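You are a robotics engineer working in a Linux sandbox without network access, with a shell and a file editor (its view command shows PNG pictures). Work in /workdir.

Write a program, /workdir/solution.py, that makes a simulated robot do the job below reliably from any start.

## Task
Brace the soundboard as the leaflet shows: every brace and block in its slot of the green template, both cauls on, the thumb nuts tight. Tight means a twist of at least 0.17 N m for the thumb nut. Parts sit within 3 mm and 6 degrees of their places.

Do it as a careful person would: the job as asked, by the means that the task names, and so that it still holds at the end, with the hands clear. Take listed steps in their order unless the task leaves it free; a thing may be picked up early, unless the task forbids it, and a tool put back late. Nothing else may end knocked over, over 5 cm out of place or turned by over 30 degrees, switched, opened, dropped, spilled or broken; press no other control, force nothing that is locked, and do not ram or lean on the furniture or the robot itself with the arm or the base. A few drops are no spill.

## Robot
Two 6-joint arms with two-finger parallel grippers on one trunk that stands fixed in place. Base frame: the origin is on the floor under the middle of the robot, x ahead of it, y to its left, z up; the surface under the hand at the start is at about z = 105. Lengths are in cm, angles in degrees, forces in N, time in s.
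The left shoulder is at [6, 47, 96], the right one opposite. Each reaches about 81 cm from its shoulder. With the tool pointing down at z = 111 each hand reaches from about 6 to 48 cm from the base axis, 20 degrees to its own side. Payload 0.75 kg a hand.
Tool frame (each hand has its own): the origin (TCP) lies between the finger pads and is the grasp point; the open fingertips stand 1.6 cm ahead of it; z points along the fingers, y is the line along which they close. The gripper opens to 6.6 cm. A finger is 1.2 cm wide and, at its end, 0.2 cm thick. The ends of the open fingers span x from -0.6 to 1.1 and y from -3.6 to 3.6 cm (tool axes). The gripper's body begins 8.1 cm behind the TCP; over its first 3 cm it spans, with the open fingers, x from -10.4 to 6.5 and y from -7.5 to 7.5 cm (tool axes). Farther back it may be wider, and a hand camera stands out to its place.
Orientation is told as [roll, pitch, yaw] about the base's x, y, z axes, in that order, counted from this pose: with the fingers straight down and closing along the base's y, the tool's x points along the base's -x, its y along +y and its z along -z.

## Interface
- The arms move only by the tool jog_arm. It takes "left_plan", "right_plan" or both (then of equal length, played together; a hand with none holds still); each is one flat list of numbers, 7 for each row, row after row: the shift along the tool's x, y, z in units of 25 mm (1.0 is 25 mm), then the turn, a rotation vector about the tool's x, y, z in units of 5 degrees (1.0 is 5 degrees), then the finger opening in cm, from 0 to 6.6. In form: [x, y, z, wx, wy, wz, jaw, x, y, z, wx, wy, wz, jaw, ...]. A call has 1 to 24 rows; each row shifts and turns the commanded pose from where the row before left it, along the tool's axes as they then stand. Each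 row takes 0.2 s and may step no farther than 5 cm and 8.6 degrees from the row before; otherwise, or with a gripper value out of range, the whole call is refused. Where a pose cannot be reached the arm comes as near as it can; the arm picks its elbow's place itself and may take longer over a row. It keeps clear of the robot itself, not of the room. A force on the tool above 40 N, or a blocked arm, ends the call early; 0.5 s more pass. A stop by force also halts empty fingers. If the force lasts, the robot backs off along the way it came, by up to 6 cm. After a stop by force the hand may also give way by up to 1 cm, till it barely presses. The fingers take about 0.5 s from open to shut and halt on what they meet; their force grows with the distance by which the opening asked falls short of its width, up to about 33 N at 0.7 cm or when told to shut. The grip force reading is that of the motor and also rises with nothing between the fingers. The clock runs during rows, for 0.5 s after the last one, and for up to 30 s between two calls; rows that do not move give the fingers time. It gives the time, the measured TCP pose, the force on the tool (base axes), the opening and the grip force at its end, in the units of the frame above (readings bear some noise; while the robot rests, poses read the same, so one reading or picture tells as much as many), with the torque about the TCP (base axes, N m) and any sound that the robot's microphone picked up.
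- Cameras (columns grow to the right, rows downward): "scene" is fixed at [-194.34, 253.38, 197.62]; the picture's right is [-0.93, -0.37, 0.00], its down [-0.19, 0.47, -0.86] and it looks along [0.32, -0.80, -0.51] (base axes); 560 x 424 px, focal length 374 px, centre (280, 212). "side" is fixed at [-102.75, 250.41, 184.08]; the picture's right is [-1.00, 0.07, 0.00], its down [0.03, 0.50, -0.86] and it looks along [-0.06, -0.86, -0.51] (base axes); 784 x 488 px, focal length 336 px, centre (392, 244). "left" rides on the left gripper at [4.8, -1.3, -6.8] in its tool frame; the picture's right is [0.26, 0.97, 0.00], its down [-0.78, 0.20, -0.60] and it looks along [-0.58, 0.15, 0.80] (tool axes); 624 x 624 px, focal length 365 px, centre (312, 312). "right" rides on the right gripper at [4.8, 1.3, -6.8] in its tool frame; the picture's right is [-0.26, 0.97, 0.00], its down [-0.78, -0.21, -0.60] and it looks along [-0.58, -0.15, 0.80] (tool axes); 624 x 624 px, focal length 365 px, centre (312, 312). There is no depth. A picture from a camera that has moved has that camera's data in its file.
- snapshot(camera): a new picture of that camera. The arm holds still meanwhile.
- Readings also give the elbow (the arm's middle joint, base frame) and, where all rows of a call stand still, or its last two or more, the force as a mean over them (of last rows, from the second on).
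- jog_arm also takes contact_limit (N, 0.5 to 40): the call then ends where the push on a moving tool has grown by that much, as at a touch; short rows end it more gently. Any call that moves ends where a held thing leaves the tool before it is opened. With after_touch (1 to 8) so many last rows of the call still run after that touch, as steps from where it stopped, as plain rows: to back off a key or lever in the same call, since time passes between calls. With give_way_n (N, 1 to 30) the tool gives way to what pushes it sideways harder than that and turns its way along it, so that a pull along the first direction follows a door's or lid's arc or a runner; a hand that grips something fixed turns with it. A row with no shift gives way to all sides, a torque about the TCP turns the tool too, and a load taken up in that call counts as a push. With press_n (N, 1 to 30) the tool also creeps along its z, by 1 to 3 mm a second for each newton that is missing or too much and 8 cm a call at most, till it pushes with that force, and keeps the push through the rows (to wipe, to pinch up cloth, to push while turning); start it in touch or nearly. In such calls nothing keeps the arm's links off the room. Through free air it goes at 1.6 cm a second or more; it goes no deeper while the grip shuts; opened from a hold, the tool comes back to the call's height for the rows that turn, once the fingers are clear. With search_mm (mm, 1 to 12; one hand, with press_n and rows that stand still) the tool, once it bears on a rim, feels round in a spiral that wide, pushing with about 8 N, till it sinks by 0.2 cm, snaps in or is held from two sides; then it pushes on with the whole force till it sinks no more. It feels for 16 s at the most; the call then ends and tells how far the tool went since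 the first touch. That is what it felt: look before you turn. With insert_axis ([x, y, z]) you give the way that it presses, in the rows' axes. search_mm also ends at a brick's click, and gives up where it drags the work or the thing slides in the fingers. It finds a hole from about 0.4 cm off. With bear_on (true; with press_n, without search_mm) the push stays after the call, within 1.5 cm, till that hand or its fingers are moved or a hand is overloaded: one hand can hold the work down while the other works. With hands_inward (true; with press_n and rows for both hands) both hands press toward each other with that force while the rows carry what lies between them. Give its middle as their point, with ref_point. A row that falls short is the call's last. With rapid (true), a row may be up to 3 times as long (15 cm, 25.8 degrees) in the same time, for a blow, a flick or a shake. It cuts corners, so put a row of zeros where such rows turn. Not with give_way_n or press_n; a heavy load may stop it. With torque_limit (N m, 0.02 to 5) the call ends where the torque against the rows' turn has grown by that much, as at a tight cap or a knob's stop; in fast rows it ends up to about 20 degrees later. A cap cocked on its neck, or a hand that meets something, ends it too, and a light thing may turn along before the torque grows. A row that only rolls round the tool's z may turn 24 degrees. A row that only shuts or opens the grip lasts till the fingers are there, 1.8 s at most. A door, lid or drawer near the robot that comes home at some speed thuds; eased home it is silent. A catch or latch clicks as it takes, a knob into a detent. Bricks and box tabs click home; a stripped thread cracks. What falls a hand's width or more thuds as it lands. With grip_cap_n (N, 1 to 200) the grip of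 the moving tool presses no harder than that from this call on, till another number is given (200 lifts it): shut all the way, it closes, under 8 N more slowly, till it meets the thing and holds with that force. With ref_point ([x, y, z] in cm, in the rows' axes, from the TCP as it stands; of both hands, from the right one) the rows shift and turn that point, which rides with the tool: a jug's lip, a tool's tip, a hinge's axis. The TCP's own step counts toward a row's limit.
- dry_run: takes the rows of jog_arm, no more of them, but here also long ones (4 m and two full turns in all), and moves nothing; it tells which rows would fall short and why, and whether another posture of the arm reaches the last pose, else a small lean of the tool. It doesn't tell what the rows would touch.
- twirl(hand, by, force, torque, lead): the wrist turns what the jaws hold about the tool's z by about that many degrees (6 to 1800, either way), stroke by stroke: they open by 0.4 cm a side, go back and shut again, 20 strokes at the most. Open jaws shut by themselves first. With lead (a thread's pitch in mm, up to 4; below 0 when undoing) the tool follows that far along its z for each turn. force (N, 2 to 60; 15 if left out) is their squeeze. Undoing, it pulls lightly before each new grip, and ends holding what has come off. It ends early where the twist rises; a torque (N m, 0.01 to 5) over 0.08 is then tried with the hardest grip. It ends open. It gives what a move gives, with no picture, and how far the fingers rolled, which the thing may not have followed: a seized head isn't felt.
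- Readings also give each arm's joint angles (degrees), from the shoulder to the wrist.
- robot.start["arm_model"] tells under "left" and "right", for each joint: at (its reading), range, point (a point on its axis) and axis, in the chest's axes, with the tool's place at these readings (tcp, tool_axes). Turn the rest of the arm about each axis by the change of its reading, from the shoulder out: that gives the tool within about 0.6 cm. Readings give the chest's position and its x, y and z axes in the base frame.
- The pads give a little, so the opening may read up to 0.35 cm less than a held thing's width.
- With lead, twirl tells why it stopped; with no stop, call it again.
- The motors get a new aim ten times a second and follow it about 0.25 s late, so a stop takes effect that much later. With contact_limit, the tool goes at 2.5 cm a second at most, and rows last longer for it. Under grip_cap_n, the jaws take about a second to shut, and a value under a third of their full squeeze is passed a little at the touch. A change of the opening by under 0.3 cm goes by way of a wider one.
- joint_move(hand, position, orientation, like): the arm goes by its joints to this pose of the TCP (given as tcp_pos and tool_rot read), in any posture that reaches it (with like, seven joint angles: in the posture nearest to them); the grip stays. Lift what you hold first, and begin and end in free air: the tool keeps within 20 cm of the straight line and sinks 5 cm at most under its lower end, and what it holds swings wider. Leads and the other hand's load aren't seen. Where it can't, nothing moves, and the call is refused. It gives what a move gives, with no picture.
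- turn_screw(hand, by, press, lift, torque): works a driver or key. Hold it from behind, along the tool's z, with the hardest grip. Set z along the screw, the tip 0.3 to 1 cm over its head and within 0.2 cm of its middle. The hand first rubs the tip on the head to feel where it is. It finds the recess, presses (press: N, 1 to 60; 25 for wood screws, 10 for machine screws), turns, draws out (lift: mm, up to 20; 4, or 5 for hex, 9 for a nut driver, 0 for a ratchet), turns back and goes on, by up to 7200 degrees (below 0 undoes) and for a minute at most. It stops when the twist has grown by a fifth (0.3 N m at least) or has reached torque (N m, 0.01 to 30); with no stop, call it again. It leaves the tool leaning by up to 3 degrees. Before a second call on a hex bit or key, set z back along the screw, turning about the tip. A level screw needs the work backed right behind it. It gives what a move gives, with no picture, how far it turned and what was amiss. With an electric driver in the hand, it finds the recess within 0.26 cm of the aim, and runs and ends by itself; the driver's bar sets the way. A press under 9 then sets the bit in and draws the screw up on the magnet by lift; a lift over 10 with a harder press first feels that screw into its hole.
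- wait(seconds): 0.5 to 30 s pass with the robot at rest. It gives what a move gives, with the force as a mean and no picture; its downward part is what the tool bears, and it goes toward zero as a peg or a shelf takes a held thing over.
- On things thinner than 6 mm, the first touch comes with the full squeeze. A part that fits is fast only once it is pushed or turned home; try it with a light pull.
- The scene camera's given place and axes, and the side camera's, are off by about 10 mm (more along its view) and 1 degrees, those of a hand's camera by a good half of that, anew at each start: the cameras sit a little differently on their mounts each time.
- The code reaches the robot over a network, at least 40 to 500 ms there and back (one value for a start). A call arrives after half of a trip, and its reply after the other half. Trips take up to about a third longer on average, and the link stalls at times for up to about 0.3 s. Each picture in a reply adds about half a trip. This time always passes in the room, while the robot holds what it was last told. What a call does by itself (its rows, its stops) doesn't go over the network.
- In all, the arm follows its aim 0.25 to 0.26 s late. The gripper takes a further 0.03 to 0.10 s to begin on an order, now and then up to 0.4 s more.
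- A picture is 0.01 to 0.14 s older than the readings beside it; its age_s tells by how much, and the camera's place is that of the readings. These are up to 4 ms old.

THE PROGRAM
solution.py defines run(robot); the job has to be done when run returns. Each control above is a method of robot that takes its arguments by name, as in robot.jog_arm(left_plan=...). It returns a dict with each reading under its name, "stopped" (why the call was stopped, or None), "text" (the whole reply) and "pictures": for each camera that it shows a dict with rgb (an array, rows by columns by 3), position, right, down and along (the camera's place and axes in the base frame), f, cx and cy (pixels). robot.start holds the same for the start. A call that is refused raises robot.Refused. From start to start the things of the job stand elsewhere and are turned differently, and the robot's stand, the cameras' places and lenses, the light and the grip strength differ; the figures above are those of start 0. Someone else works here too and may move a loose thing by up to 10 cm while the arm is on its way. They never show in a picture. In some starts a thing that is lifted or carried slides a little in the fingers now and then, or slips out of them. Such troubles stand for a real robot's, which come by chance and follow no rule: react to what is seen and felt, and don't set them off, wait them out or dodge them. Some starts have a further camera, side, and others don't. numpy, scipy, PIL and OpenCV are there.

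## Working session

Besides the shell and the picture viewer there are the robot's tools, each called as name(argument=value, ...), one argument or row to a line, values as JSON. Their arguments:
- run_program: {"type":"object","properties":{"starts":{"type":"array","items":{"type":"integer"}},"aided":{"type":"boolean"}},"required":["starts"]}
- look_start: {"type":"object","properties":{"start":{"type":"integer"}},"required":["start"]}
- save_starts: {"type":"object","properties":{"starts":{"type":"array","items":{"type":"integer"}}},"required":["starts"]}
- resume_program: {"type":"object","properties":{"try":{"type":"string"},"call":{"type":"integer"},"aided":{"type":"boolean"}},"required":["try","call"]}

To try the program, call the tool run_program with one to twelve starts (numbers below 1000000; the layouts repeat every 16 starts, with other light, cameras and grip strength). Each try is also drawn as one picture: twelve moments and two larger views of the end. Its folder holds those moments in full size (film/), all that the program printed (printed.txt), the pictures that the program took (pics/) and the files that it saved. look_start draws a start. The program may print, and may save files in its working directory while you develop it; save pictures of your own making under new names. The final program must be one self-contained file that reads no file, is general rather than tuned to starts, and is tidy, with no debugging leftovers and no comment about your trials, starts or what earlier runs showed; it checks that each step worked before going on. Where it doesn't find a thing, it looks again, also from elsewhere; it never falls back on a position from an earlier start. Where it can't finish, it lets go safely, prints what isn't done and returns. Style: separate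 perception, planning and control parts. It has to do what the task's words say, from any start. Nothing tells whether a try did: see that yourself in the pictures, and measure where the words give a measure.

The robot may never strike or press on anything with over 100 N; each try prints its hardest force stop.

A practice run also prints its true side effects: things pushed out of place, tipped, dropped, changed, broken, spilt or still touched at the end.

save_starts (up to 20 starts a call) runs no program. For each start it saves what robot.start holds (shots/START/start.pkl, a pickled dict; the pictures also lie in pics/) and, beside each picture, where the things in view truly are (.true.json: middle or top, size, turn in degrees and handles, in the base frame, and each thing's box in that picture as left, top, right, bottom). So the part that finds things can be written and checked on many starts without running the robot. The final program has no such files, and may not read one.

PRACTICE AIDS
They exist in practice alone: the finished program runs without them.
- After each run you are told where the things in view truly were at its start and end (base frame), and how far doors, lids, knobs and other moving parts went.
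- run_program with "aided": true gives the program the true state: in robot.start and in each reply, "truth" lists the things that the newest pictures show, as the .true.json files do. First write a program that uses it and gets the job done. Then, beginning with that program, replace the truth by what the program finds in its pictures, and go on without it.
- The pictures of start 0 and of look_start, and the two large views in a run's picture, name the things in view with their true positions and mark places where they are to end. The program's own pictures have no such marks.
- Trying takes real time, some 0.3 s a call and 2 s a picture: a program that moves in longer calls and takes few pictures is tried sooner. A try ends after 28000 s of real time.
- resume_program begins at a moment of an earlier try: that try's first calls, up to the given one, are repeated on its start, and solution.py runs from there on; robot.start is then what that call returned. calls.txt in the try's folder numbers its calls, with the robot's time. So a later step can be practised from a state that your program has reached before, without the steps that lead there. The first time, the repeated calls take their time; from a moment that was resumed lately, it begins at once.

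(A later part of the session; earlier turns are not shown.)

```bash
cd /workdir; sed -n 1,82p src/b_vision.py; cat src/c_parts.py
```

```text
# ======================================================================================
# Perception: fitting known shapes to the edges in a picture
# ======================================================================================

class View:
    """One picture of a hand camera, with the arm's state when it was taken."""

    def __init__(self, side, picture, joints, gap):
        self.side, self.joints, self.gap = side, joints, gap
        self.rgb = np.asarray(picture["rgb"])
        self.colours = self.rgb.astype(np.float32)
        self.focal = picture["f"]
        self.centre = np.array([picture["cx"], picture["cy"]])
        self.size = np.array(self.rgb.shape[1::-1])
        self.camera = self.tool = self.near_finger = None
        self.fingers = []

    def locate(self, camera, mount):
        self.camera, self.tool = camera, camera @ inverse(mount)
        self.fingers = [s.moved(self.tool) for shape in (FINGER_WEDGE, FINGER_ROOT) for s in finger_solids(self.gap, shape)]
        if self.near_finger is None:
            r, g, b = self.channels(1.0)
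            black = (np.maximum(np.maximum(r, g), b) < 100) & (r < 1.25 * b + 8) & (g < 1.25 * r + 6)
            black = cv2.morphologyEx((black & self.finger_mask(0.4)).astype(np.uint8), cv2.MORPH_OPEN, np.ones((5, 5)))
            self.near_finger = cv2.dilate(black | self.finger_mask(-0.1, True), np.ones((9, 9)))

    def project(self, points, camera=None):
        camera = self.camera if camera is None else camera
        local = (points - camera[:3, 3]) @ camera[:3, :3]
        return self.centre + self.focal * local[..., :2] / np.maximum(local[..., 2:], 0.05)

    def rays(self, pixels, camera=None):
        camera = self.camera if camera is None else camera
        flat = (np.asarray(pixels) - self.centre) / self.focal
        return np.concatenate([flat, np.ones_like(flat[..., :1])], axis=-1) @ camera[:3, :3].T

    def on_plane(self, pixels, height, camera=None):
        camera = self.camera if camera is None else camera
        rays = self.rays(pixels, camera)
        return camera[:3, 3] + rays * (height - camera[2, 3]) / np.minimum(rays[..., 2:], -0.02)

    def in_frame(self, pixels, border=3):
        return ((pixels > border) & (pixels < self.size - border)).all(axis=-1)

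    def sees(self, points, solids=(), margin=0.12):
        """Which points are in the picture and hidden neither by the fingers nor by the solids."""
        pixels = self.project(points)
        seen = self.in_frame(pixels) & (sample(self.near_finger, pixels) == 0)
        for solid in solids:
            seen[seen] = ~solid.hides(self.camera[:3, 3], points[seen], margin)
        return seen

    def finger_mask(self, margin=0.15, tips_only=False, cell=4):
        columns, rows = np.meshgrid(*(np.arange(cell / 2, n, cell) for n in self.size))
        far = self.camera[:3, 3] + 15 * self.rays(np.c_[columns.ravel(), rows.ravel()])
        solids = self.fingers[:2] if tips_only else self.fingers
        hidden = np.any([s.hides(self.camera[:3, 3], far, margin) for s in solids], axis=0)
        return cv2.resize(hidden.reshape(rows.shape).astype(np.uint8), tuple(self.size), interpolation=cv2.INTER_NEAREST) > 0

    def channels(self, blur=0.0):
        return cv2.split(cv2.GaussianBlur(self.colours, (0, 0), blur) if blur else self.colours)

    def silhouette(self, solid):
        depth = (solid.corners - self.camera[:3, 3]) @ self.camera[:3, 2] - 1.0
        ahead, behind = solid.corners[depth > 0], solid.corners[depth <= 0]
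        share = depth[depth > 0, None] / (depth[depth > 0, None] - depth[depth <= 0])
        corners = np.vstack([ahead, *(ahead[:, None] + share[..., None] * (behind - ahead[:, None]))])
        mask = np.zeros(self.rgb.shape[:2], np.uint8)
        if len(corners):
            cv2.fillConvexPoly(mask, cv2.convexHull(np.round((self.project(corners) - 0.5) * 8).astype(np.int32)), 1, shift=3)
        return mask > 0

    def green(self):
        r, g, b = self.channels(1.0)
        return (g > 1.2 * r + 4) & (g > 0.92 * b)


def sample(image, pixels):
    if image.ndim == 3:
        return np.stack([sample(image[..., c], pixels) for c in range(3)], axis=-1)


# --- The parts ---------------------------------------------------------------------------------

FLAT = (0, 1, 5)
CAUL_HOLE_RADIUS, NUT_HOLE_RADIUS = 0.4, 0.32
NOTCH_HALF = 0.48
BEVEL = 0.1     # by so much the wooden parts' top edges show lower than their tops


@dataclass(eq=False)
class Part:
    kind: Kind
    pose: np.ndarray
    distance: float = np.inf        # from how far its pose was measured
    notch_votes: float = 0.0        # above zero where the notch is seen on the side that the pose says
    slot: int = None                # the number of the place that it has been put in
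    turned: float = 0.0             # how far a nut has been screwed on
    tight: bool = False

    @property
    def placed(self):
        return self.slot is not None

    @property
    def on_bench(self):
        return self.pose[2, 3] < BOARD_Z - 0.5

    @property
    def solid(self):
        return self.kind.solid.moved(self.pose)

    @property
    def centre(self):
        return carry(self.pose, (0, 0, self.kind.size[2] / 2))

    @property
    def core(self):
        """Points along the part's axis, well inside it."""
        half = self.kind.size[0] / 2 - 0.7
        return carry(self.pose, np.linspace((-half, 0, 0.5), (half, 0, 0.5), int(5 * half) + 2))

    def overlaps(self, other_part):
        return min(self.solid.clearance(other_part.core).min(), other_part.solid.clearance(self.core).min()) < -0.05


def part_lines(kind):
    """A part's edges: both ends, the normals of the faces that meet there, and the rise of the face above a foot edge."""
    length, width, height = kind.size
    lines = []

    def circle(x, radius, z):
        spokes = np.array([(np.cos(a), np.sin(a), 0) for a in np.linspace(0, 2 * np.pi, 33 if radius > 1 else 17)])
        for a, b in zip(spokes, spokes[1:]):
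            face = UP if z == height else unit(a + b)
            lines.append(((x, 0, z) + radius * a, (x, 0, z) + radius * b, face, face, height - z))

    if kind.family == "nut":
        circle(0, 1.16, height)
        circle(0, 1.22, 0.55)
        circle(0, NUT_HOLE_RADIUS, height)
        return [np.array(x, float) for x in zip(*lines)]
    profile = np.array(kind.profile) - (0, BEVEL)
    for s in (1, -1):
        y, side, end = s * width / 2, (0, s, 0), (s, 0, 0)
        for (x0, z0), (x1, z1) in zip(profile, profile[1:]):
            lines.append(((x0, y, z0), (x1, y, z1), unit(np.array([z0 - z1, 0, x1 - x0])), side, 0))
        x, z = s * length / 2, profile[0, 1]
        lines.append(((x, -width / 2, z), (x, width / 2, z), UP, end, 0))
        lines.append(((-length / 2, y, 0), (length / 2, y, 0), side, side, z))
        lines.append(((x, -width / 2, 0), (x, width / 2, 0), end, end, z))
        if kind.family == "block":
            lines += [((x, t * width / 2, 0), (x, t * width / 2, z), end, (0, t, 0), 0) for t in (1, -1)]
        if kind.family == "caul":
            circle(s * STUDS[1][0], CAUL_HOLE_RADIUS, height)
    return [np.array(x, float) for x in zip(*lines)]


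PART_LINES = {kind: part_lines(kind) for kind in KINDS}


def part_edges(view, kind, at, solids=(), reach=2.0, sunk=False):
    """Points (in the part's frame) on the edges that the view shows, their normals in the picture, and their lines."""
    a, b, first, second, rise = PART_LINES[kind]
    sight = unit(carry(inverse(at), view.camera[:3, 3]) - (a + b) / 2)
    facing = np.maximum((sight * first).sum(axis=1), (sight * second).sum(axis=1)) > 0.05
    size = np.linalg.norm(b - a, axis=1)
    counts = np.where(size < 0.6, 1, np.maximum(size / 0.25, 5).astype(int)) * facing
    line = np.repeat(np.arange(len(a)), counts)
    share = np.concatenate([0.06 + 0.88 * (np.arange(n) + 0.5) / max(n, 1) for n in counts])
    points = a[line] + share[:, None] * (b - a)[line]
    world = carry(at, points)
    pixels = view.project(world)
    along = view.project(carry(at, points + 0.01 * (b - a)[line])) - pixels
    normals = unit(np.c_[-along[:, 1], along[:, 0]])
    face = np.abs(((view.project(world + rise[line, None] * at[:3, 2]) - pixels) * normals).sum(axis=1))
    use = ((rise[line] == 0) | (face > 2 * reach + 2)) & (np.linalg.norm(along, axis=1) > 0.004)
    if sunk:
        use &= points[:, 2] > TEMPLATE_Z - FLOOR_Z + 0.1
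    if kind.notch:
        use &= np.abs(np.abs(points[:, 0]) - kind.notch) > NOTCH_HALF + 0.2
    use[use] = view.sees(world[use], solids)
    return points[use], normals[use], line[use]


@dataclass
class Fit:
    """A part's pose as fitted to pictures, its standard errors (own axes) and the share of its edges that were found."""
    pose: np.ndarray
    errors: np.ndarray
    agreement: float


def stepped(at, freedoms, values):
    step = np.zeros(np.shape(values)[:-1] + (6,))
    step[..., list(freedoms)] = values
    return nudged(at, step)


def fit_part(kind, guess, views, solids=(), freedoms=FLAT, spread=(0.5, 0.5, 0.5, 5, 5, 5), reaches=(4, 2.5, 2), sunk=False):
    """Moves a part that is already within a few pixels onto the edges in the pictures."""
    prior = prior_of(np.array(spread)[list(freedoms)])
    values = np.zeros(len(freedoms))
    for reach in reaches:
        now = stepped(guess, freedoms, values)
        matches, tried = [], 0
        for view in views:
            points, normals, _ = part_edges(view, kind, now, solids, reach, sunk)
            if len(points):
                found, strength = find_steps(view.colours, view.project(carry(now, points)), normals, reach)
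                matches.append((view, *(x[strength > 5] for x in (points, normals, found))))
                tried += len(points)
        if sum(len(m[1]) for m in matches) < 8:
            return None

        def misfit(x):
            at = stepped(guess, freedoms, x)
            return np.concatenate([((v.project(carry(at, p)) - f) * n).sum(axis=1) for v, p, n, f in matches])

        values, information, left = robust_fit(misfit, values, max(0.6, reach / 4), prior, 3)
    errors = np.zeros(6)
    errors[list(freedoms)] = np.sqrt(np.diag(np.linalg.inv(information / 4 + prior)))
    return Fit(stepped(guess, freedoms, values), errors, (np.abs(left) < 1.2).sum() / tried)


def search_part(kind, guess, view, freedoms, extents, solids=(), sunk=False):
    """The pose, within so much of the guess, whose edges the picture shows most clearly."""
    grid = np.array(list(itertools.product(np.linspace(-1, 1, 9), repeat=len(freedoms))))
    for shrink, blur in ((1.0, 2.5), (0.3, 1.2)):
        points, normals, _ = part_edges(view, kind, guess, solids, 2.0, sunk)
        if len(points) < 8:
            break
        poses = stepped(guess, freedoms, grid * extents * shrink)
        columns, rows = np.moveaxis(np.clip(view.project(carry_all(poses, points)), 0, view.size - 1).astype(int), -1, 0)
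        down, right = np.gradient(cv2.GaussianBlur(view.colours, (0, 0), blur), axis=(0, 1))
        strength = blur * np.linalg.norm(right[rows, columns] * normals[:, :1] + down[rows, columns] * normals[:, 1:], axis=-1)
        score = np.tanh(strength * (view.near_finger[rows, columns] == 0) / 14).mean(axis=1)
        guess = poses[(score * (1 - 0.03 * shrink * (grid ** 2).sum(axis=1))).argmax()]
    return guess


def notch_vote(view, kind, at, solids=()):
    """How much more clearly the notch shows on the side that the pose says than on the other."""
    eye = carry(inverse(at), view.camera[:3, 3])
    contrast = []
    for x in (kind.notch, -kind.notch):
        along = x + np.arange(-2.0, 2.01, 0.1)
        if kind is LOWER_CROSS:
            points = np.c_[along, np.zeros(len(along)), np.full(len(along), kind.size[2])]
        else:
            points = np.c_[along, np.full(len(along), np.sign(eye[1]) * kind.size[1] / 2), np.full(len(along), 0.45)]
            sight = eye - points[len(points) // 2]
            if abs(sight[1]) * view.focal / (sight @ sight) < 1.5:
                return 0.0
        if not view.sees(carry(at, points), solids).all():
            return 0.0
        colours = np.log(sample(view.colours, view.project(carry(at, points))) + 10)
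        inner = np.abs(along - x) < 0.75
        spread = np.linalg.norm(colours - np.median(colours[~inner], axis=0), axis=1)
        contrast.append(np.percentile(spread[inner], 75) - np.percentile(spread[~inner], 60))
    return float(np.clip((contrast[0] - contrast[1]) / 0.2, -1, 1))


def tints(view):
    """Red and blue against green, and the brightness, as logarithms."""
    r, g, b = (np.log(c + 4) for c in view.channels(0.8))
    return np.dstack([r - g, b - g, g])


def bench_samples(view):
    """The tints of pixels that may be the bench."""
    t = tints(view)[::6, ::6].reshape(-1, 3)
    return t[(t[:, 0] > 0.05) & (t[:, 1] < -0.28) & (t[:, 2] > 3.8)]


def bench_tint(samples):
    """The commonest of the tints."""
    centre = np.median(samples, axis=0)
    for width in (0.15, 0.08, 0.05):
        centre = np.median(samples[np.abs(samples[:, 1] - centre[1]) < width], axis=0)
    return centre


class Colouring:
    """A picture sorted by colour, measured against the bench's."""

    def __init__(self, view, bench, solids):
        red, blue, light = np.moveaxis(tints(view) - bench, 2, 0)
        self.view, self.blue, self.light = view, blue, light
        self.hidden = view.finger_mask(0.2)
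        for solid in solids:
            self.hidden |= view.silhouette(solid)
        self.bare = (np.abs(blue) < 0.09) & (np.abs(red) < 0.12) & (light > -0.9) & ~self.hidden
        level = np.median(light[self.bare]) if self.bare.any() else 0.0
        self.light -= level
        on_bench = np.zeros(red.shape, np.uint8)
        area = cv2.morphologyEx(self.bare.astype(np.uint8), cv2.MORPH_OPEN, np.ones((7, 7)))
        if area.any():
            cv2.fillConvexPoly(on_bench, cv2.convexHull(cv2.findNonZero(area)), 1)
        wood = ((blue > 0.1) | (self.light < -0.85)) & (red > np.where(self.light > 0.2, -0.45, -0.25))
        self.covered = self.hidden.copy()
        self.hidden |= cv2.erode(on_bench, np.ones((7, 7))) == 0
        self.red = cv2.morphologyEx((wood & (red > 0.045) & (self.light > -1.0) | (red > 0.13)).astype(np.uint8),
                                    cv2.MORPH_OPEN, np.ones((5, 5))) > 0
        rest = ((wood | (blue < -0.12)) & ~(cv2.dilate(self.red.astype(np.uint8), np.ones((5, 5))) > 0)).astype(np.uint8)
        inland = cv2.erode(on_bench, np.ones((41, 41))) > 0
        broad = cv2.morphologyEx(cv2.morphologyEx(rest, cv2.MORPH_CLOSE, np.ones((3, 3))) & ~self.hidden, cv2.MORPH_OPEN, np.ones((9, 9)))
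        self.rest = np.where(inland, rest, broad) > 0

    def blobs(self):
        """Each patch that may be a part, whether it has the blocks' red, and whether all of its length shows."""
        for mask, red in ((self.red, True), (self.rest, False)):
            cover = (self.covered | (self.red & (not red))).astype(np.uint8)
            cover = cv2.dilate(cover, np.ones((9, 9)), borderValue=1)
            mask = cv2.morphologyEx((mask & ~self.hidden).astype(np.uint8), cv2.MORPH_OPEN, np.ones((3, 3)))
            count, labels, stats, _ = cv2.connectedComponentsWithStats(cv2.morphologyEx(mask, cv2.MORPH_CLOSE, np.ones((3, 3))))
            for n in range(1, count):
                if 60 < stats[n, cv2.CC_STAT_AREA] < 90000:
                    pixels = np.argwhere(labels == n)
                    spread = pixels - pixels.mean(axis=0)
                    along = spread @ np.linalg.eigh(spread.T @ spread)[1][:, 1]
                    cut = cover[tuple(pixels.T)] > 0
                    at_end = (along < along.min() + 5) | (along > along.max() - 5) | red
                    yield labels == n, red, (cut & at_end).sum() < 3 + 0.02 * len(pixels) * red and cut.mean() < 0.3


def blob_guesses(colouring, blob, red, floor):
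    """The kinds and poses that a patch's size and colour allow."""
    view = colouring.view
    pixels = cv2.findNonZero(blob.astype(np.uint8))[:, 0] + 0.5

    def footprint(height):
        (x, y), (a, b), yaw = cv2.minAreaRect(view.on_plane(pixels, floor + height)[:, :2].astype(np.float32))
        return x, y, max(a, b), min(a, b), yaw + (90 if b > a else 0)

    if red:
        x, y, length, _, _ = footprint(3.0)
        if 3.5 < length < 22:
            return [(kind, flat_pose(x, y, floor, yaw)) for kind in (NECK_BLOCK, TAIL_BLOCK) for yaw in range(0, 180, 30)]
        return []
    x, y, length, width, yaw = footprint(0.7)
    bright = np.percentile(colouring.light[blob], 85) > 0.12
    brassy = (colouring.blue[blob] < -0.12).mean()
    kinds = [k for k in KINDS if k.family == ("brace" if bright else "caul") and -1.2 < length - k.size[0] < 2.5 and brassy < 0.2]
    if 2 < width and length < 6 and (bright or brassy > 0.2):
        kinds.append(NUT)
    return [(kind, flat_pose(x, y, floor, yaw)) for kind in kinds]


def fit_blob(colouring, blob, kind, guess):
    """Lays a part's outline on a patch's. Gives the pose and the share of their areas that they have in common."""
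    view = colouring.view
    image = cv2.GaussianBlur(blob.astype(np.float32) * 100, (0, 0), 1.2)
    scale = view.focal / np.linalg.norm(guess[:3, 3] - view.camera[:3, 3])
    values = np.zeros(3)
    for reach in (1.2, 0.8, 0.5, 0.3) if kind.family == "block" else (0.7, 0.35):
        now = stepped(guess, FLAT, values)
        points, normals = outline_points(view, kind.solid.moved(now).corners, 4)
        pixels = view.project(points)
        found, strength = find_steps(image, pixels, normals, max(2.0, reach * scale))
        use = (strength > 8) & (sample(colouring.hidden.view(np.uint8), found + 3 * normals) == 0)
        if use.sum() < 6:
            return guess, 0.0
        points, normals, found = carry(inverse(now), points[use]), normals[use], found[use]
        values = robust_fit(lambda x: ((view.project(carry(stepped(guess, FLAT, x), points)) - found) * normals).sum(axis=1),
                            values, max(1.0, reach * scale / 2), prior_of(2, 2, 40), 2)[0]
    at = stepped(guess, FLAT, values)
    shown = view.silhouette(kind.solid.moved(at)) & ~colouring.hidden
    return at, (shown & blob).sum() / (shown | blob).sum()


def spot_parts(colouring, floor=TABLE_Z):
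    """The loose parts that a picture shows from end to end."""
    view, parts = colouring.view, []
    for blob, red, whole in colouring.blobs():
        guesses = blob_guesses(colouring, blob, red, floor) if whole else []
        tries = [(*fit_blob(colouring, blob, kind, guess), kind) for kind, guess in guesses]
        at, overlap, kind = max(tries, key=lambda t: t[1], default=(None, 0, None))
        if overlap > 0.68:
            fit = fit_part(kind, at, [view])
            if fit and fit.agreement > 0.58:
                vote = notch_vote(view, kind, fit.pose) if kind.notch else 0.0
                parts.append(Part(kind, fit.pose, np.linalg.norm(at[:3, 3] - view.camera[:3, 3]), vote))
    return parts
```

```bash
cd /workdir; cat src/d_scene.py src/f_control.py
```

```text
# --- What is where ---------------------------------------------------------------------------------

HALF_TURN = flat_pose(0, 0, 0, 180)
LEAFLET_X = 17.8
TEMPLATE_RIM = np.c_[template_outline()[0], np.zeros(len(template_outline()[0]))]
STRAY_RING = cylinder(11, 0, 1, facets=12).corners[::2]
GRID, GRID_ORIGIN, GRID_SHAPE = 0.2, np.array([0.0, -90.0]), (600, 900)


def grid_cells(points):
    """Row and column of points in the maps of the bench."""
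    cells = ((points[..., :2] - GRID_ORIGIN) / GRID).astype(int)
    return np.clip(cells[..., 0], 0, GRID_SHAPE[0] - 1), np.clip(cells[..., 1], 0, GRID_SHAPE[1] - 1)


def paint(grid, points, value):
    """Sets the cells within the hull of the points."""
    corners = np.round(((points[:, 1::-1] - GRID_ORIGIN[::-1]) / GRID - 0.5) * 8).astype(np.int32)
    cv2.fillConvexPoly(grid, cv2.convexHull(corners), float(value), shift=3)


def grown(grid, margin):
    return cv2.dilate(grid, cv2.getStructuringElement(cv2.MORPH_ELLIPSE, (2 * round(margin / GRID) + 1,) * 2))


class Scene:
    """All that the pictures have shown so far."""

    def __init__(self):
        self.calibration = Calibration()
        self.home, self.at_home = None, True
        self.counts = dict.fromkeys(itertools.product(SIDES, ("board", "fingers")), 0)
        self.parts = []
        self.tint_samples = {side: np.zeros((0, 3)) for side in SIDES}
        self.bare = np.zeros(GRID_SHAPE, np.uint8)

    @property
    def board(self):
        return self.calibration.board()

    def locate(self, view):
        view.locate(self.calibration.camera(view.side, view.joints), self.calibration.mount(view.side))

    def solids(self, without=None):
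        return [p.solid for p in self.parts if p is not without]

    def studs(self):
        return [s.moved(self.board) for s in STUD_SOLIDS]

    def learn_fingers(self, view):
        sighting = sight_fingers(view, self.calibration.mount(view.side), not self.counts[view.side, "fingers"])
        if sighting:
            self.counts[view.side, "fingers"] += 1
            self.calibration.add(sighting)
            self.locate(view)
        return bool(sighting)

    def learn_board(self, view, solids=()):
        """Uses the template's edges, where the picture shows them, to refine the calibration."""
        calibration = self.calibration
        if self.home is None:
            guess = spot_board(view)
            if guess is None:
                return False
            calibration.board_guess = guess
        solids, filled = self.solids() + list(solids), [p.slot for p in self.parts if p.placed]
        for slack in ((0, 0), (1.5, 3.0)):
            doubt = calibration.camera_doubt(view.side, view.joints, *slack)
            rough = np.sqrt(np.diag(doubt)).max() > 0.5
            sighting = sight_board(view, self.board, solids, filled, np.linalg.inv(doubt), rough)
            if sighting:
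                break
        say('  board', sighting and f6(difference(inverse(self.board) @ view.camera, sighting.camera)), sighting and 'rough' * int(rough))
        if not sighting:
            return False
        if not self.at_home and calibration.is_surprising(sighting):
            say('  SURPRISE')
            self.loosen_board(1.0, 2.0)
        self.counts[view.side, "board"] += 1
        before = self.board
        calibration.add(sighting)
        self.board_moved(before)
        self.locate(view)
        return True

    def board_moved(self, before):
        """Takes along what lies on the board."""
        self.home = self.board if self.home is None or self.at_home else self.home
        for part in self.parts:
            if part.pose[2, 3] > BOARD_Z - 0.5:
                part.pose = self.board @ inverse(before) @ part.pose

    def loosen_board(self, shift, angle, guess=None):
        before, self.at_home = self.board, False
        self.calibration.loosen_board(shift, angle, guess)
        self.board_moved(before)

    def learn_tint(self, view):
        self.tint_samples[view.side] = np.vstack([self.tint_samples[view.side], bench_samples(view)[::3]])

    def colouring(self, view):
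        return Colouring(view, bench_tint(self.tint_samples[view.side]), [BOARD_SOLID.moved(self.board)])

    def learn_parts(self, view):
        """Notes the loose parts in a picture, and forgets those that are gone. Gives the ones seen."""
        colouring = self.colouring(view)
        self.mark_bare(view, colouring.bare)
        for part in [p for p in self.parts if p.on_bench]:
            area = view.silhouette(part.solid) & ~colouring.hidden
            if view.sees(part.solid.corners).mean() > 0.4 and area.sum() > 60 and colouring.bare[area].mean() > 0.8:
                self.parts.remove(part)
        return [self.merge(found) for found in spot_parts(colouring) if found.distance < 62]

    def track(self, view, part):
        """Refines the pose of a part that is known to a few millimetres. Tells whether the picture shows it there."""
        kind, others = part.kind, self.solids(part)
        span = min(6.0, np.degrees(0.8 / kind.size[0]))
        freedoms = FLAT[:2] if kind is NUT else FLAT
        found = search_part(kind, part.pose, view, freedoms, (0.4, 0.4, span)[:len(freedoms)], others)
        fit = fit_part(kind, found, [view], others, freedoms, (0.15, 0.3, 0, 0, 0, span))
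        say('  track', fit and (f6(difference(part.pose, fit.pose)[[0, 1, 5]]), f6(fit.errors[[0, 1, 5]]), '%.2f' % fit.agreement))
        if not fit or fit.agreement < 0.45:
            return False
        step = difference(part.pose, fit.pose)
        step[0] /= 1 + (fit.errors[0] / 0.05) ** 2
        part.pose = nudged(part.pose, step)
        return True

    def track_nut(self, view, nut):
        """Refines the place of a nut on its stud; along the line of sight it is kept near its height."""
        found = search_part(NUT, nut.pose, view, (0, 1, 2), (0.5, 0.5, 0.4))
        fit = fit_part(NUT, found, [view], (), (0, 1, 2), (0.3,) * 6)
        say('  tracknut', fit and (f6(fit.pose[:3, 3] - nut.pose[:3, 3]), '%.2f' % fit.agreement))
        if not fit or fit.agreement < 0.45:
            return False
        step, sight = fit.pose[:3, 3] - nut.pose[:3, 3], unit(fit.pose[:3, 3] - view.camera[:3, 3])
        weighted = sight * (1, 1, 4)
        nut.pose = shifted(nut.pose, step - sight * (weighted @ step) / (weighted @ sight))
        return True

    def misfit_in_place(self, views, part):
        """How far from home the pictures show a placed part's worst end; infinite where they don't show it well."""
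        kind, length, sunk = part.kind, part.kind.size[0], part.slot < len(SLOTS)
        others = self.solids(part) + self.studs() * (kind is not NUT)
        swing, play = np.degrees(1 / length), 0.04 if kind.family != "caul" else 0.08
        found = search_part(kind, part.pose, views[0], (0, 2, 4), (0.2, 0.5, 0.4 * swing), others, sunk)
        fit = fit_part(kind, found, views, others, range(6), (0.15, play, 0.3, 0.7, 0.6 * swing, 2 * play * swing), sunk=sunk)
        if not fit:
            return np.inf
        step = np.abs(difference(part.pose, fit.pose))
        rise, doubt = (x[2] + x[4] / swing / 2 for x in (step, fit.errors))
        say('  inplace', len(views), f6(difference(part.pose, fit.pose)), 'rise %.2f doubt %.2f a %.2f' % (rise, doubt, fit.agreement))
        return max(rise, step[:2].max() - 0.15) if fit.agreement > 0.55 and doubt < 0.3 else np.inf

    def merge(self, found):
        """Enters a part that a picture shows, as a new one or as a better measure of a known one. Gives the entry."""
        touched = [p for p in self.parts if p.on_bench and (p.overlaps(found) or np.linalg.norm(p.centre - found.centre) < 1.4)]
        for part in touched:
            piece = part.kind.size[0] > found.kind.size[0] and part.solid.clearance(found.core).max() < 0.3
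            if piece and found.distance > 0.8 * part.distance:
                return None
        twin = next((p for p in touched if np.linalg.norm(p.centre - found.centre) < 1.4), None)
        self.parts = [p for p in self.parts if p is twin or p not in touched] + [found] * (twin is None)
        if twin is None:
            return found
        same = twin.kind is found.kind
        if same:
            if twin.pose[:3, 0] @ found.pose[:3, 0] < 0:
                found.pose, found.notch_votes = found.pose @ HALF_TURN, -found.notch_votes
            twin.notch_votes += found.notch_votes
        if found.distance < max(twin.distance, 30):
            twin.kind, twin.pose, twin.distance = found.kind, found.pose, found.distance
            twin.notch_votes = twin.notch_votes if same else found.notch_votes
        return twin

    def mark_bare(self, view, bare):
        rows, columns = np.mgrid[2:GRID_SHAPE[0]:5, 2:GRID_SHAPE[1]:5]
        ground = np.dstack([GRID_ORIGIN[0] + GRID * (rows + 0.5), GRID_ORIGIN[1] + GRID * (columns + 0.5), rows * 0 + TABLE_Z])
        pixels = view.project(ground)
        seen = view.in_frame(pixels) & (np.linalg.norm(ground - view.camera[:3, 3], axis=2) < 65)
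        seen &= sample(cv2.erode(bare.astype(np.uint8), np.ones((5, 5))), pixels) > 0
        self.bare |= cv2.resize(seen.astype(np.uint8), GRID_SHAPE[::-1], interpolation=cv2.INTER_NEAREST)

    def bench_limits(self):
        """The least and greatest x and y of the bench, in the frame that the board had at first."""
        cells = np.argwhere(cv2.erode(self.bare, np.ones((11, 11)))[::5, ::5])
        if len(cells) < 500:
            return np.array([-20.0, -60.0]), np.array([36.0, 60.0])
        points = carry(inverse(self.home), np.c_[GRID_ORIGIN + 5 * GRID * cells, np.zeros(len(cells))])[:, :2]
        return np.percentile(points, 0.2, axis=0) - 1, np.percentile(points, 99.8, axis=0) + 1

    def unexplained(self):
        """Patches of the bench that no picture has shown as bare and that no known thing covers, the largest first."""
        low, high = self.bench_limits()
        unknown = np.zeros(GRID_SHAPE, np.float32)
        paint(unknown, carry(self.home, box((low[0] + 2, high[0] - 3), (low[1] + 2, high[1] - 2), (0, 1)).corners), 1)
        unknown = (unknown > 0) & (self.bare == 0) & (self.relief().wide < TABLE_Z + 0.1)
        unknown = cv2.morphologyEx(unknown.astype(np.uint8), cv2.MORPH_OPEN, np.ones((5, 5)))
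        count, labels = cv2.connectedComponents(unknown)
        patches = sorted((np.argwhere(labels == n) for n in range(1, count)), key=len, reverse=True)
        return [np.c_[GRID_ORIGIN + GRID * cells, np.full(len(cells), TABLE_Z)] for cells in patches]

    def missing(self):
        """The kinds of which fewer are known than the job needs."""
        return [kind for kind in KINDS if sum(p.kind is kind for p in self.parts) < kind.count]

    def surplus(self):
        """The loose parts of kinds of which too many are known, those seen least well first."""
        parts = [p for p in self.parts if p.on_bench and sum(q.kind is p.kind for q in self.parts) > p.kind.count]
        return sorted(parts, key=lambda p: -p.distance)

    def relief(self, without=None):
        """The height of everything on and round the bench."""
        low, high = self.bench_limits()
        fixed = [(box((-60, 60), (low[1] - 40, low[1] - 1), (0, 1)).corners, 106),
                 (box((-60, 60), (high[1] + 12, high[1] + 40), (0, 1)).corners, 106),
                 (box((high[0] + 1, 70), (-99, 99), (0, 1)).corners, 200)]
        fixed += [(box((LEAFLET_X + 0.3 * (z - TABLE_Z), 38), (-22, 21), (0, 1)).corners, z + 1) for z in range(80, 107)]
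        tops = [(carry(self.home, corners), z) for corners, z in fixed]
        tops += [(carry(self.board, BOARD_SOLID.corners), BOARD_Z), (carry(self.board, TEMPLATE_RIM), TEMPLATE_Z)]
        tops += [(s.corners, s.corners[:, 2].max()) for s in self.solids(without) + self.studs()]
        heights, strays = np.full((2, *GRID_SHAPE), TABLE_Z, np.float32)
        for corners, z in sorted(tops, key=lambda top: top[1]):
            paint(heights, corners, z)
        for part in sorted((p for p in self.parts if p is not without and p.on_bench), key=lambda p: p.kind.size[2]):
            paint(strays, (part.solid.corners[:, None] + STRAY_RING).reshape(-1, 3), part.solid.corners[:, 2].max())
        return Relief(heights, strays)


class Relief:
    """A height map, widened by three margins and also by how far loose things may have been moved."""

    def __init__(self, heights, strays):
        self.close, self.snug, self.wide = (grown(heights, margin) for margin in (0.2, 0.6, 1.2))
        self.roomy = np.maximum(self.wide, strays)

    def headroom(self, points, level):
        """The least height of a set of points (..., n, 3) above one of the maps."""
        return (points[..., 2] - level[grid_cells(points)]).min(axis=-1)


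# ======================================================================================
# Control: moving an arm whose joints sag and stick
# ======================================================================================

STIFFNESS = np.radians([43.0, 265, 227, 10.4, 37, 10.4])     # of the joints, in N m for a degree


class Setback(Exception):
    """A step didn't work; the caller looks again and retries."""


class Lost(Setback):
    """A part isn't where it was thought to be."""

    def __init__(self, part):
        super().__init__(f"the {part.kind.name} isn't where it was")
        self.part = part


def read_pose(position, angles):
    roll, pitch, yaw = angles
    return pose(position, rot(2, yaw) @ rot(1, pitch) @ rot(0, roll) @ TOOL_DOWN)


def pose_angles(t):
    return Rotation.from_matrix(t[:3, :3] @ TOOL_DOWN).as_euler("xyz", degrees=True).tolist()


def refined_joints(side, joints, tool):
    """The coarse joint readings, corrected to give the finely read pose."""
    weight = np.array([1 / 0.01] * 3 + [1 / 0.06] * 3)
    slope = jacobian(side, joints) * weight[:, None]
    miss = difference(forward(side, joints), tool) * weight
    return joints + np.linalg.solve(slope.T @ slope + np.eye(6) / 0.3 ** 2, slope.T @ miss)


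class Arm:
    """One arm, moved through true tool poses.

    A joint rests behind its command by an amount that depends on the way it last turned; each command is led by that.
    """

    def __init__(self, robot, side, calibration):
        self.robot, self.side, self.calibration = robot, side, calibration
        self.read(robot.start)
        self.command = forward(side, self.joints)
        self.command_known = False
        self.aim = self.joints
        self.rising = np.zeros(6, bool)
        self.trim = np.zeros(6)
        self.jaw = 6.6
        self.stopped = None

    def read(self, reply):
        def value(name):
            return np.array(reply[f"{self.side}_{name}"])

        self.joints = refined_joints(self.side, np.delete(value("joint angles"), 2), read_pose(value("tcp_pos"), value("tool_rot")))
        self.gap, self.force, self.torque = float(value("finger_gap")), value("force"), value("wrist_torque")
        self.stopped = reply.get("stopped")

    @property
    def tool(self):
        return self.calibration.tool(self.side, self.joints)

    def lag(self, joints):
        """By how much each joint comes to rest above its command."""
        _, wrist, tool = arm_chain(self.side, joints)
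        outward = (wrist - shoulder(self.side)) * (1, 1, 0)
        reach, overhang = np.linalg.norm(outward), unit(outward) @ tool[:3, 2]
        rising = np.array([-0.17, 0.3, 0.02 + 0.5 * overhang, -0.13, -0.22, -0.17])
        falling = np.array([0.1, 0.3 + 0.034 * reach, 0.82 + 0.75 * overhang, 0.17, 0.12, 0.13])
        return np.where(self.rising, rising, falling) + self.trim

    def strain(self, joints, force):
        """How far the joints' commands must lie beyond their places for the fingertips to push with this force."""
        force = force @ self.calibration.tool(self.side, joints)[:3, :3]
        work = np.r_[force, np.radians(np.cross((PAD_X, 0, TIP_Z), force))] @ jacobian(self.side, joints)
        return np.degrees(work / 100) / STIFFNESS

    def follow(self, tools, jaw=None, jaw_first=False, in_touch=False, pushes=None, **options):
        """Moves through the poses, one to a row, pushing with a force for each. Tells whether it got to the end."""
        self.jaw = self.jaw if jaw is None else jaw
        self.aim = self.aim if in_touch else self.joints
        commands = [self.command] if jaw_first else []
        for n, joints in enumerate(self.calibration.joints_for(self.side, np.array(tools))[0]):
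            if pushes is not None:
                joints = joints + self.strain(joints, pushes[n])
            change = joints - self.aim
            self.rising = np.where(np.abs(change) > 0.01, change > 0, self.rising)
            self.aim = joints
            commands.append(forward(self.side, np.clip(joints - self.lag(joints), JOINT_LOW + 1, JOINT_HIGH - (1, 0.3, 1, 1, 2, 1))))
        return self.send(commands, **options)

    def send(self, commands, **options):
        """Plays the commanded poses, in as many calls as it takes."""
        commands = list(commands)
        while commands:
            rows = []
            while commands and len(rows) < 24:
                steps = straight(self.command, commands[0], 4.9, 25.0 if options.get("rapid") else 8.5)
                step = difference(self.command, steps[0])
                rows.append([*(step[:3] / 2.5), *(step[3:] / 5), self.jaw])
                self.command = steps[0]
                commands = commands[len(steps) == 1:]
            reply = self.robot.jog_arm(**{f"{self.side}_plan": np.ravel(rows).tolist()}, **options)
            self.read(reply)
            if self.stopped or "out of reach" in reply["text"]:
                self.aim, self.command, self.command_known = self.joints, forward(self.side, self.joints), False
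            if self.stopped:
                return False
        return True

    def set_jaw(self, jaw, **options):
        self.jaw = jaw
        return self.send([self.command], **options)

    def anchor(self):
        """Makes the commanded pose known again. The hand has to be in free air."""
        astray = np.abs(self.joints - self.lag(self.joints) - backward(self.side, self.command)[0]) > (1, 2.2, 1.8, 1, 1, 1)
        if astray.any() or not self.command_known:
            command = forward(self.side, self.joints - self.lag(self.joints))
            try:
                self.read(self.robot.joint_move(hand=self.side, position=command[:3, 3].tolist(),
                                                orientation=pose_angles(command), like=np.insert(self.joints, 2, 0).tolist()))
                self.command, self.command_known = command, True
            except self.robot.Refused:
                self.command_known = False

    def relax(self):
        """Takes the push out of the command, so that the hand stays put when it lets go."""
        leads = []
        for rising in (True, False):
            self.rising = np.full(6, rising)
            leads.append(self.lag(self.joints))
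        self.aim = self.joints
        return self.send([forward(self.side, self.joints - np.mean(leads, axis=0))])

    def learn_lag(self, share):
        self.trim += share * np.clip(self.joints - self.aim, -0.5, 0.5)

    def settle(self, tool, within=0.15, tries=3):
        """Corrects the pose, in free air, till the TCP is that near."""
        for _ in range(tries):
            miss = difference(self.tool, tool)
            if np.linalg.norm(miss[:3]) < within and np.linalg.norm(miss[3:]) < 4 * within:
                break
            self.learn_lag(0.5)
            self.follow([tool])

    def snapshot(self):
        picture = self.robot.snapshot(camera=self.side)["pictures"][self.side]
        axes = Rotation.from_matrix(np.array([picture["right"], picture["down"], picture["along"]]).T).as_matrix()
        tool = pose(np.array(picture["position"]), axes) @ inverse(camera_mount(self.side))
        self.joints = refined_joints(self.side, self.joints, tool)
        return View(self.side, picture, self.joints, self.gap)
```

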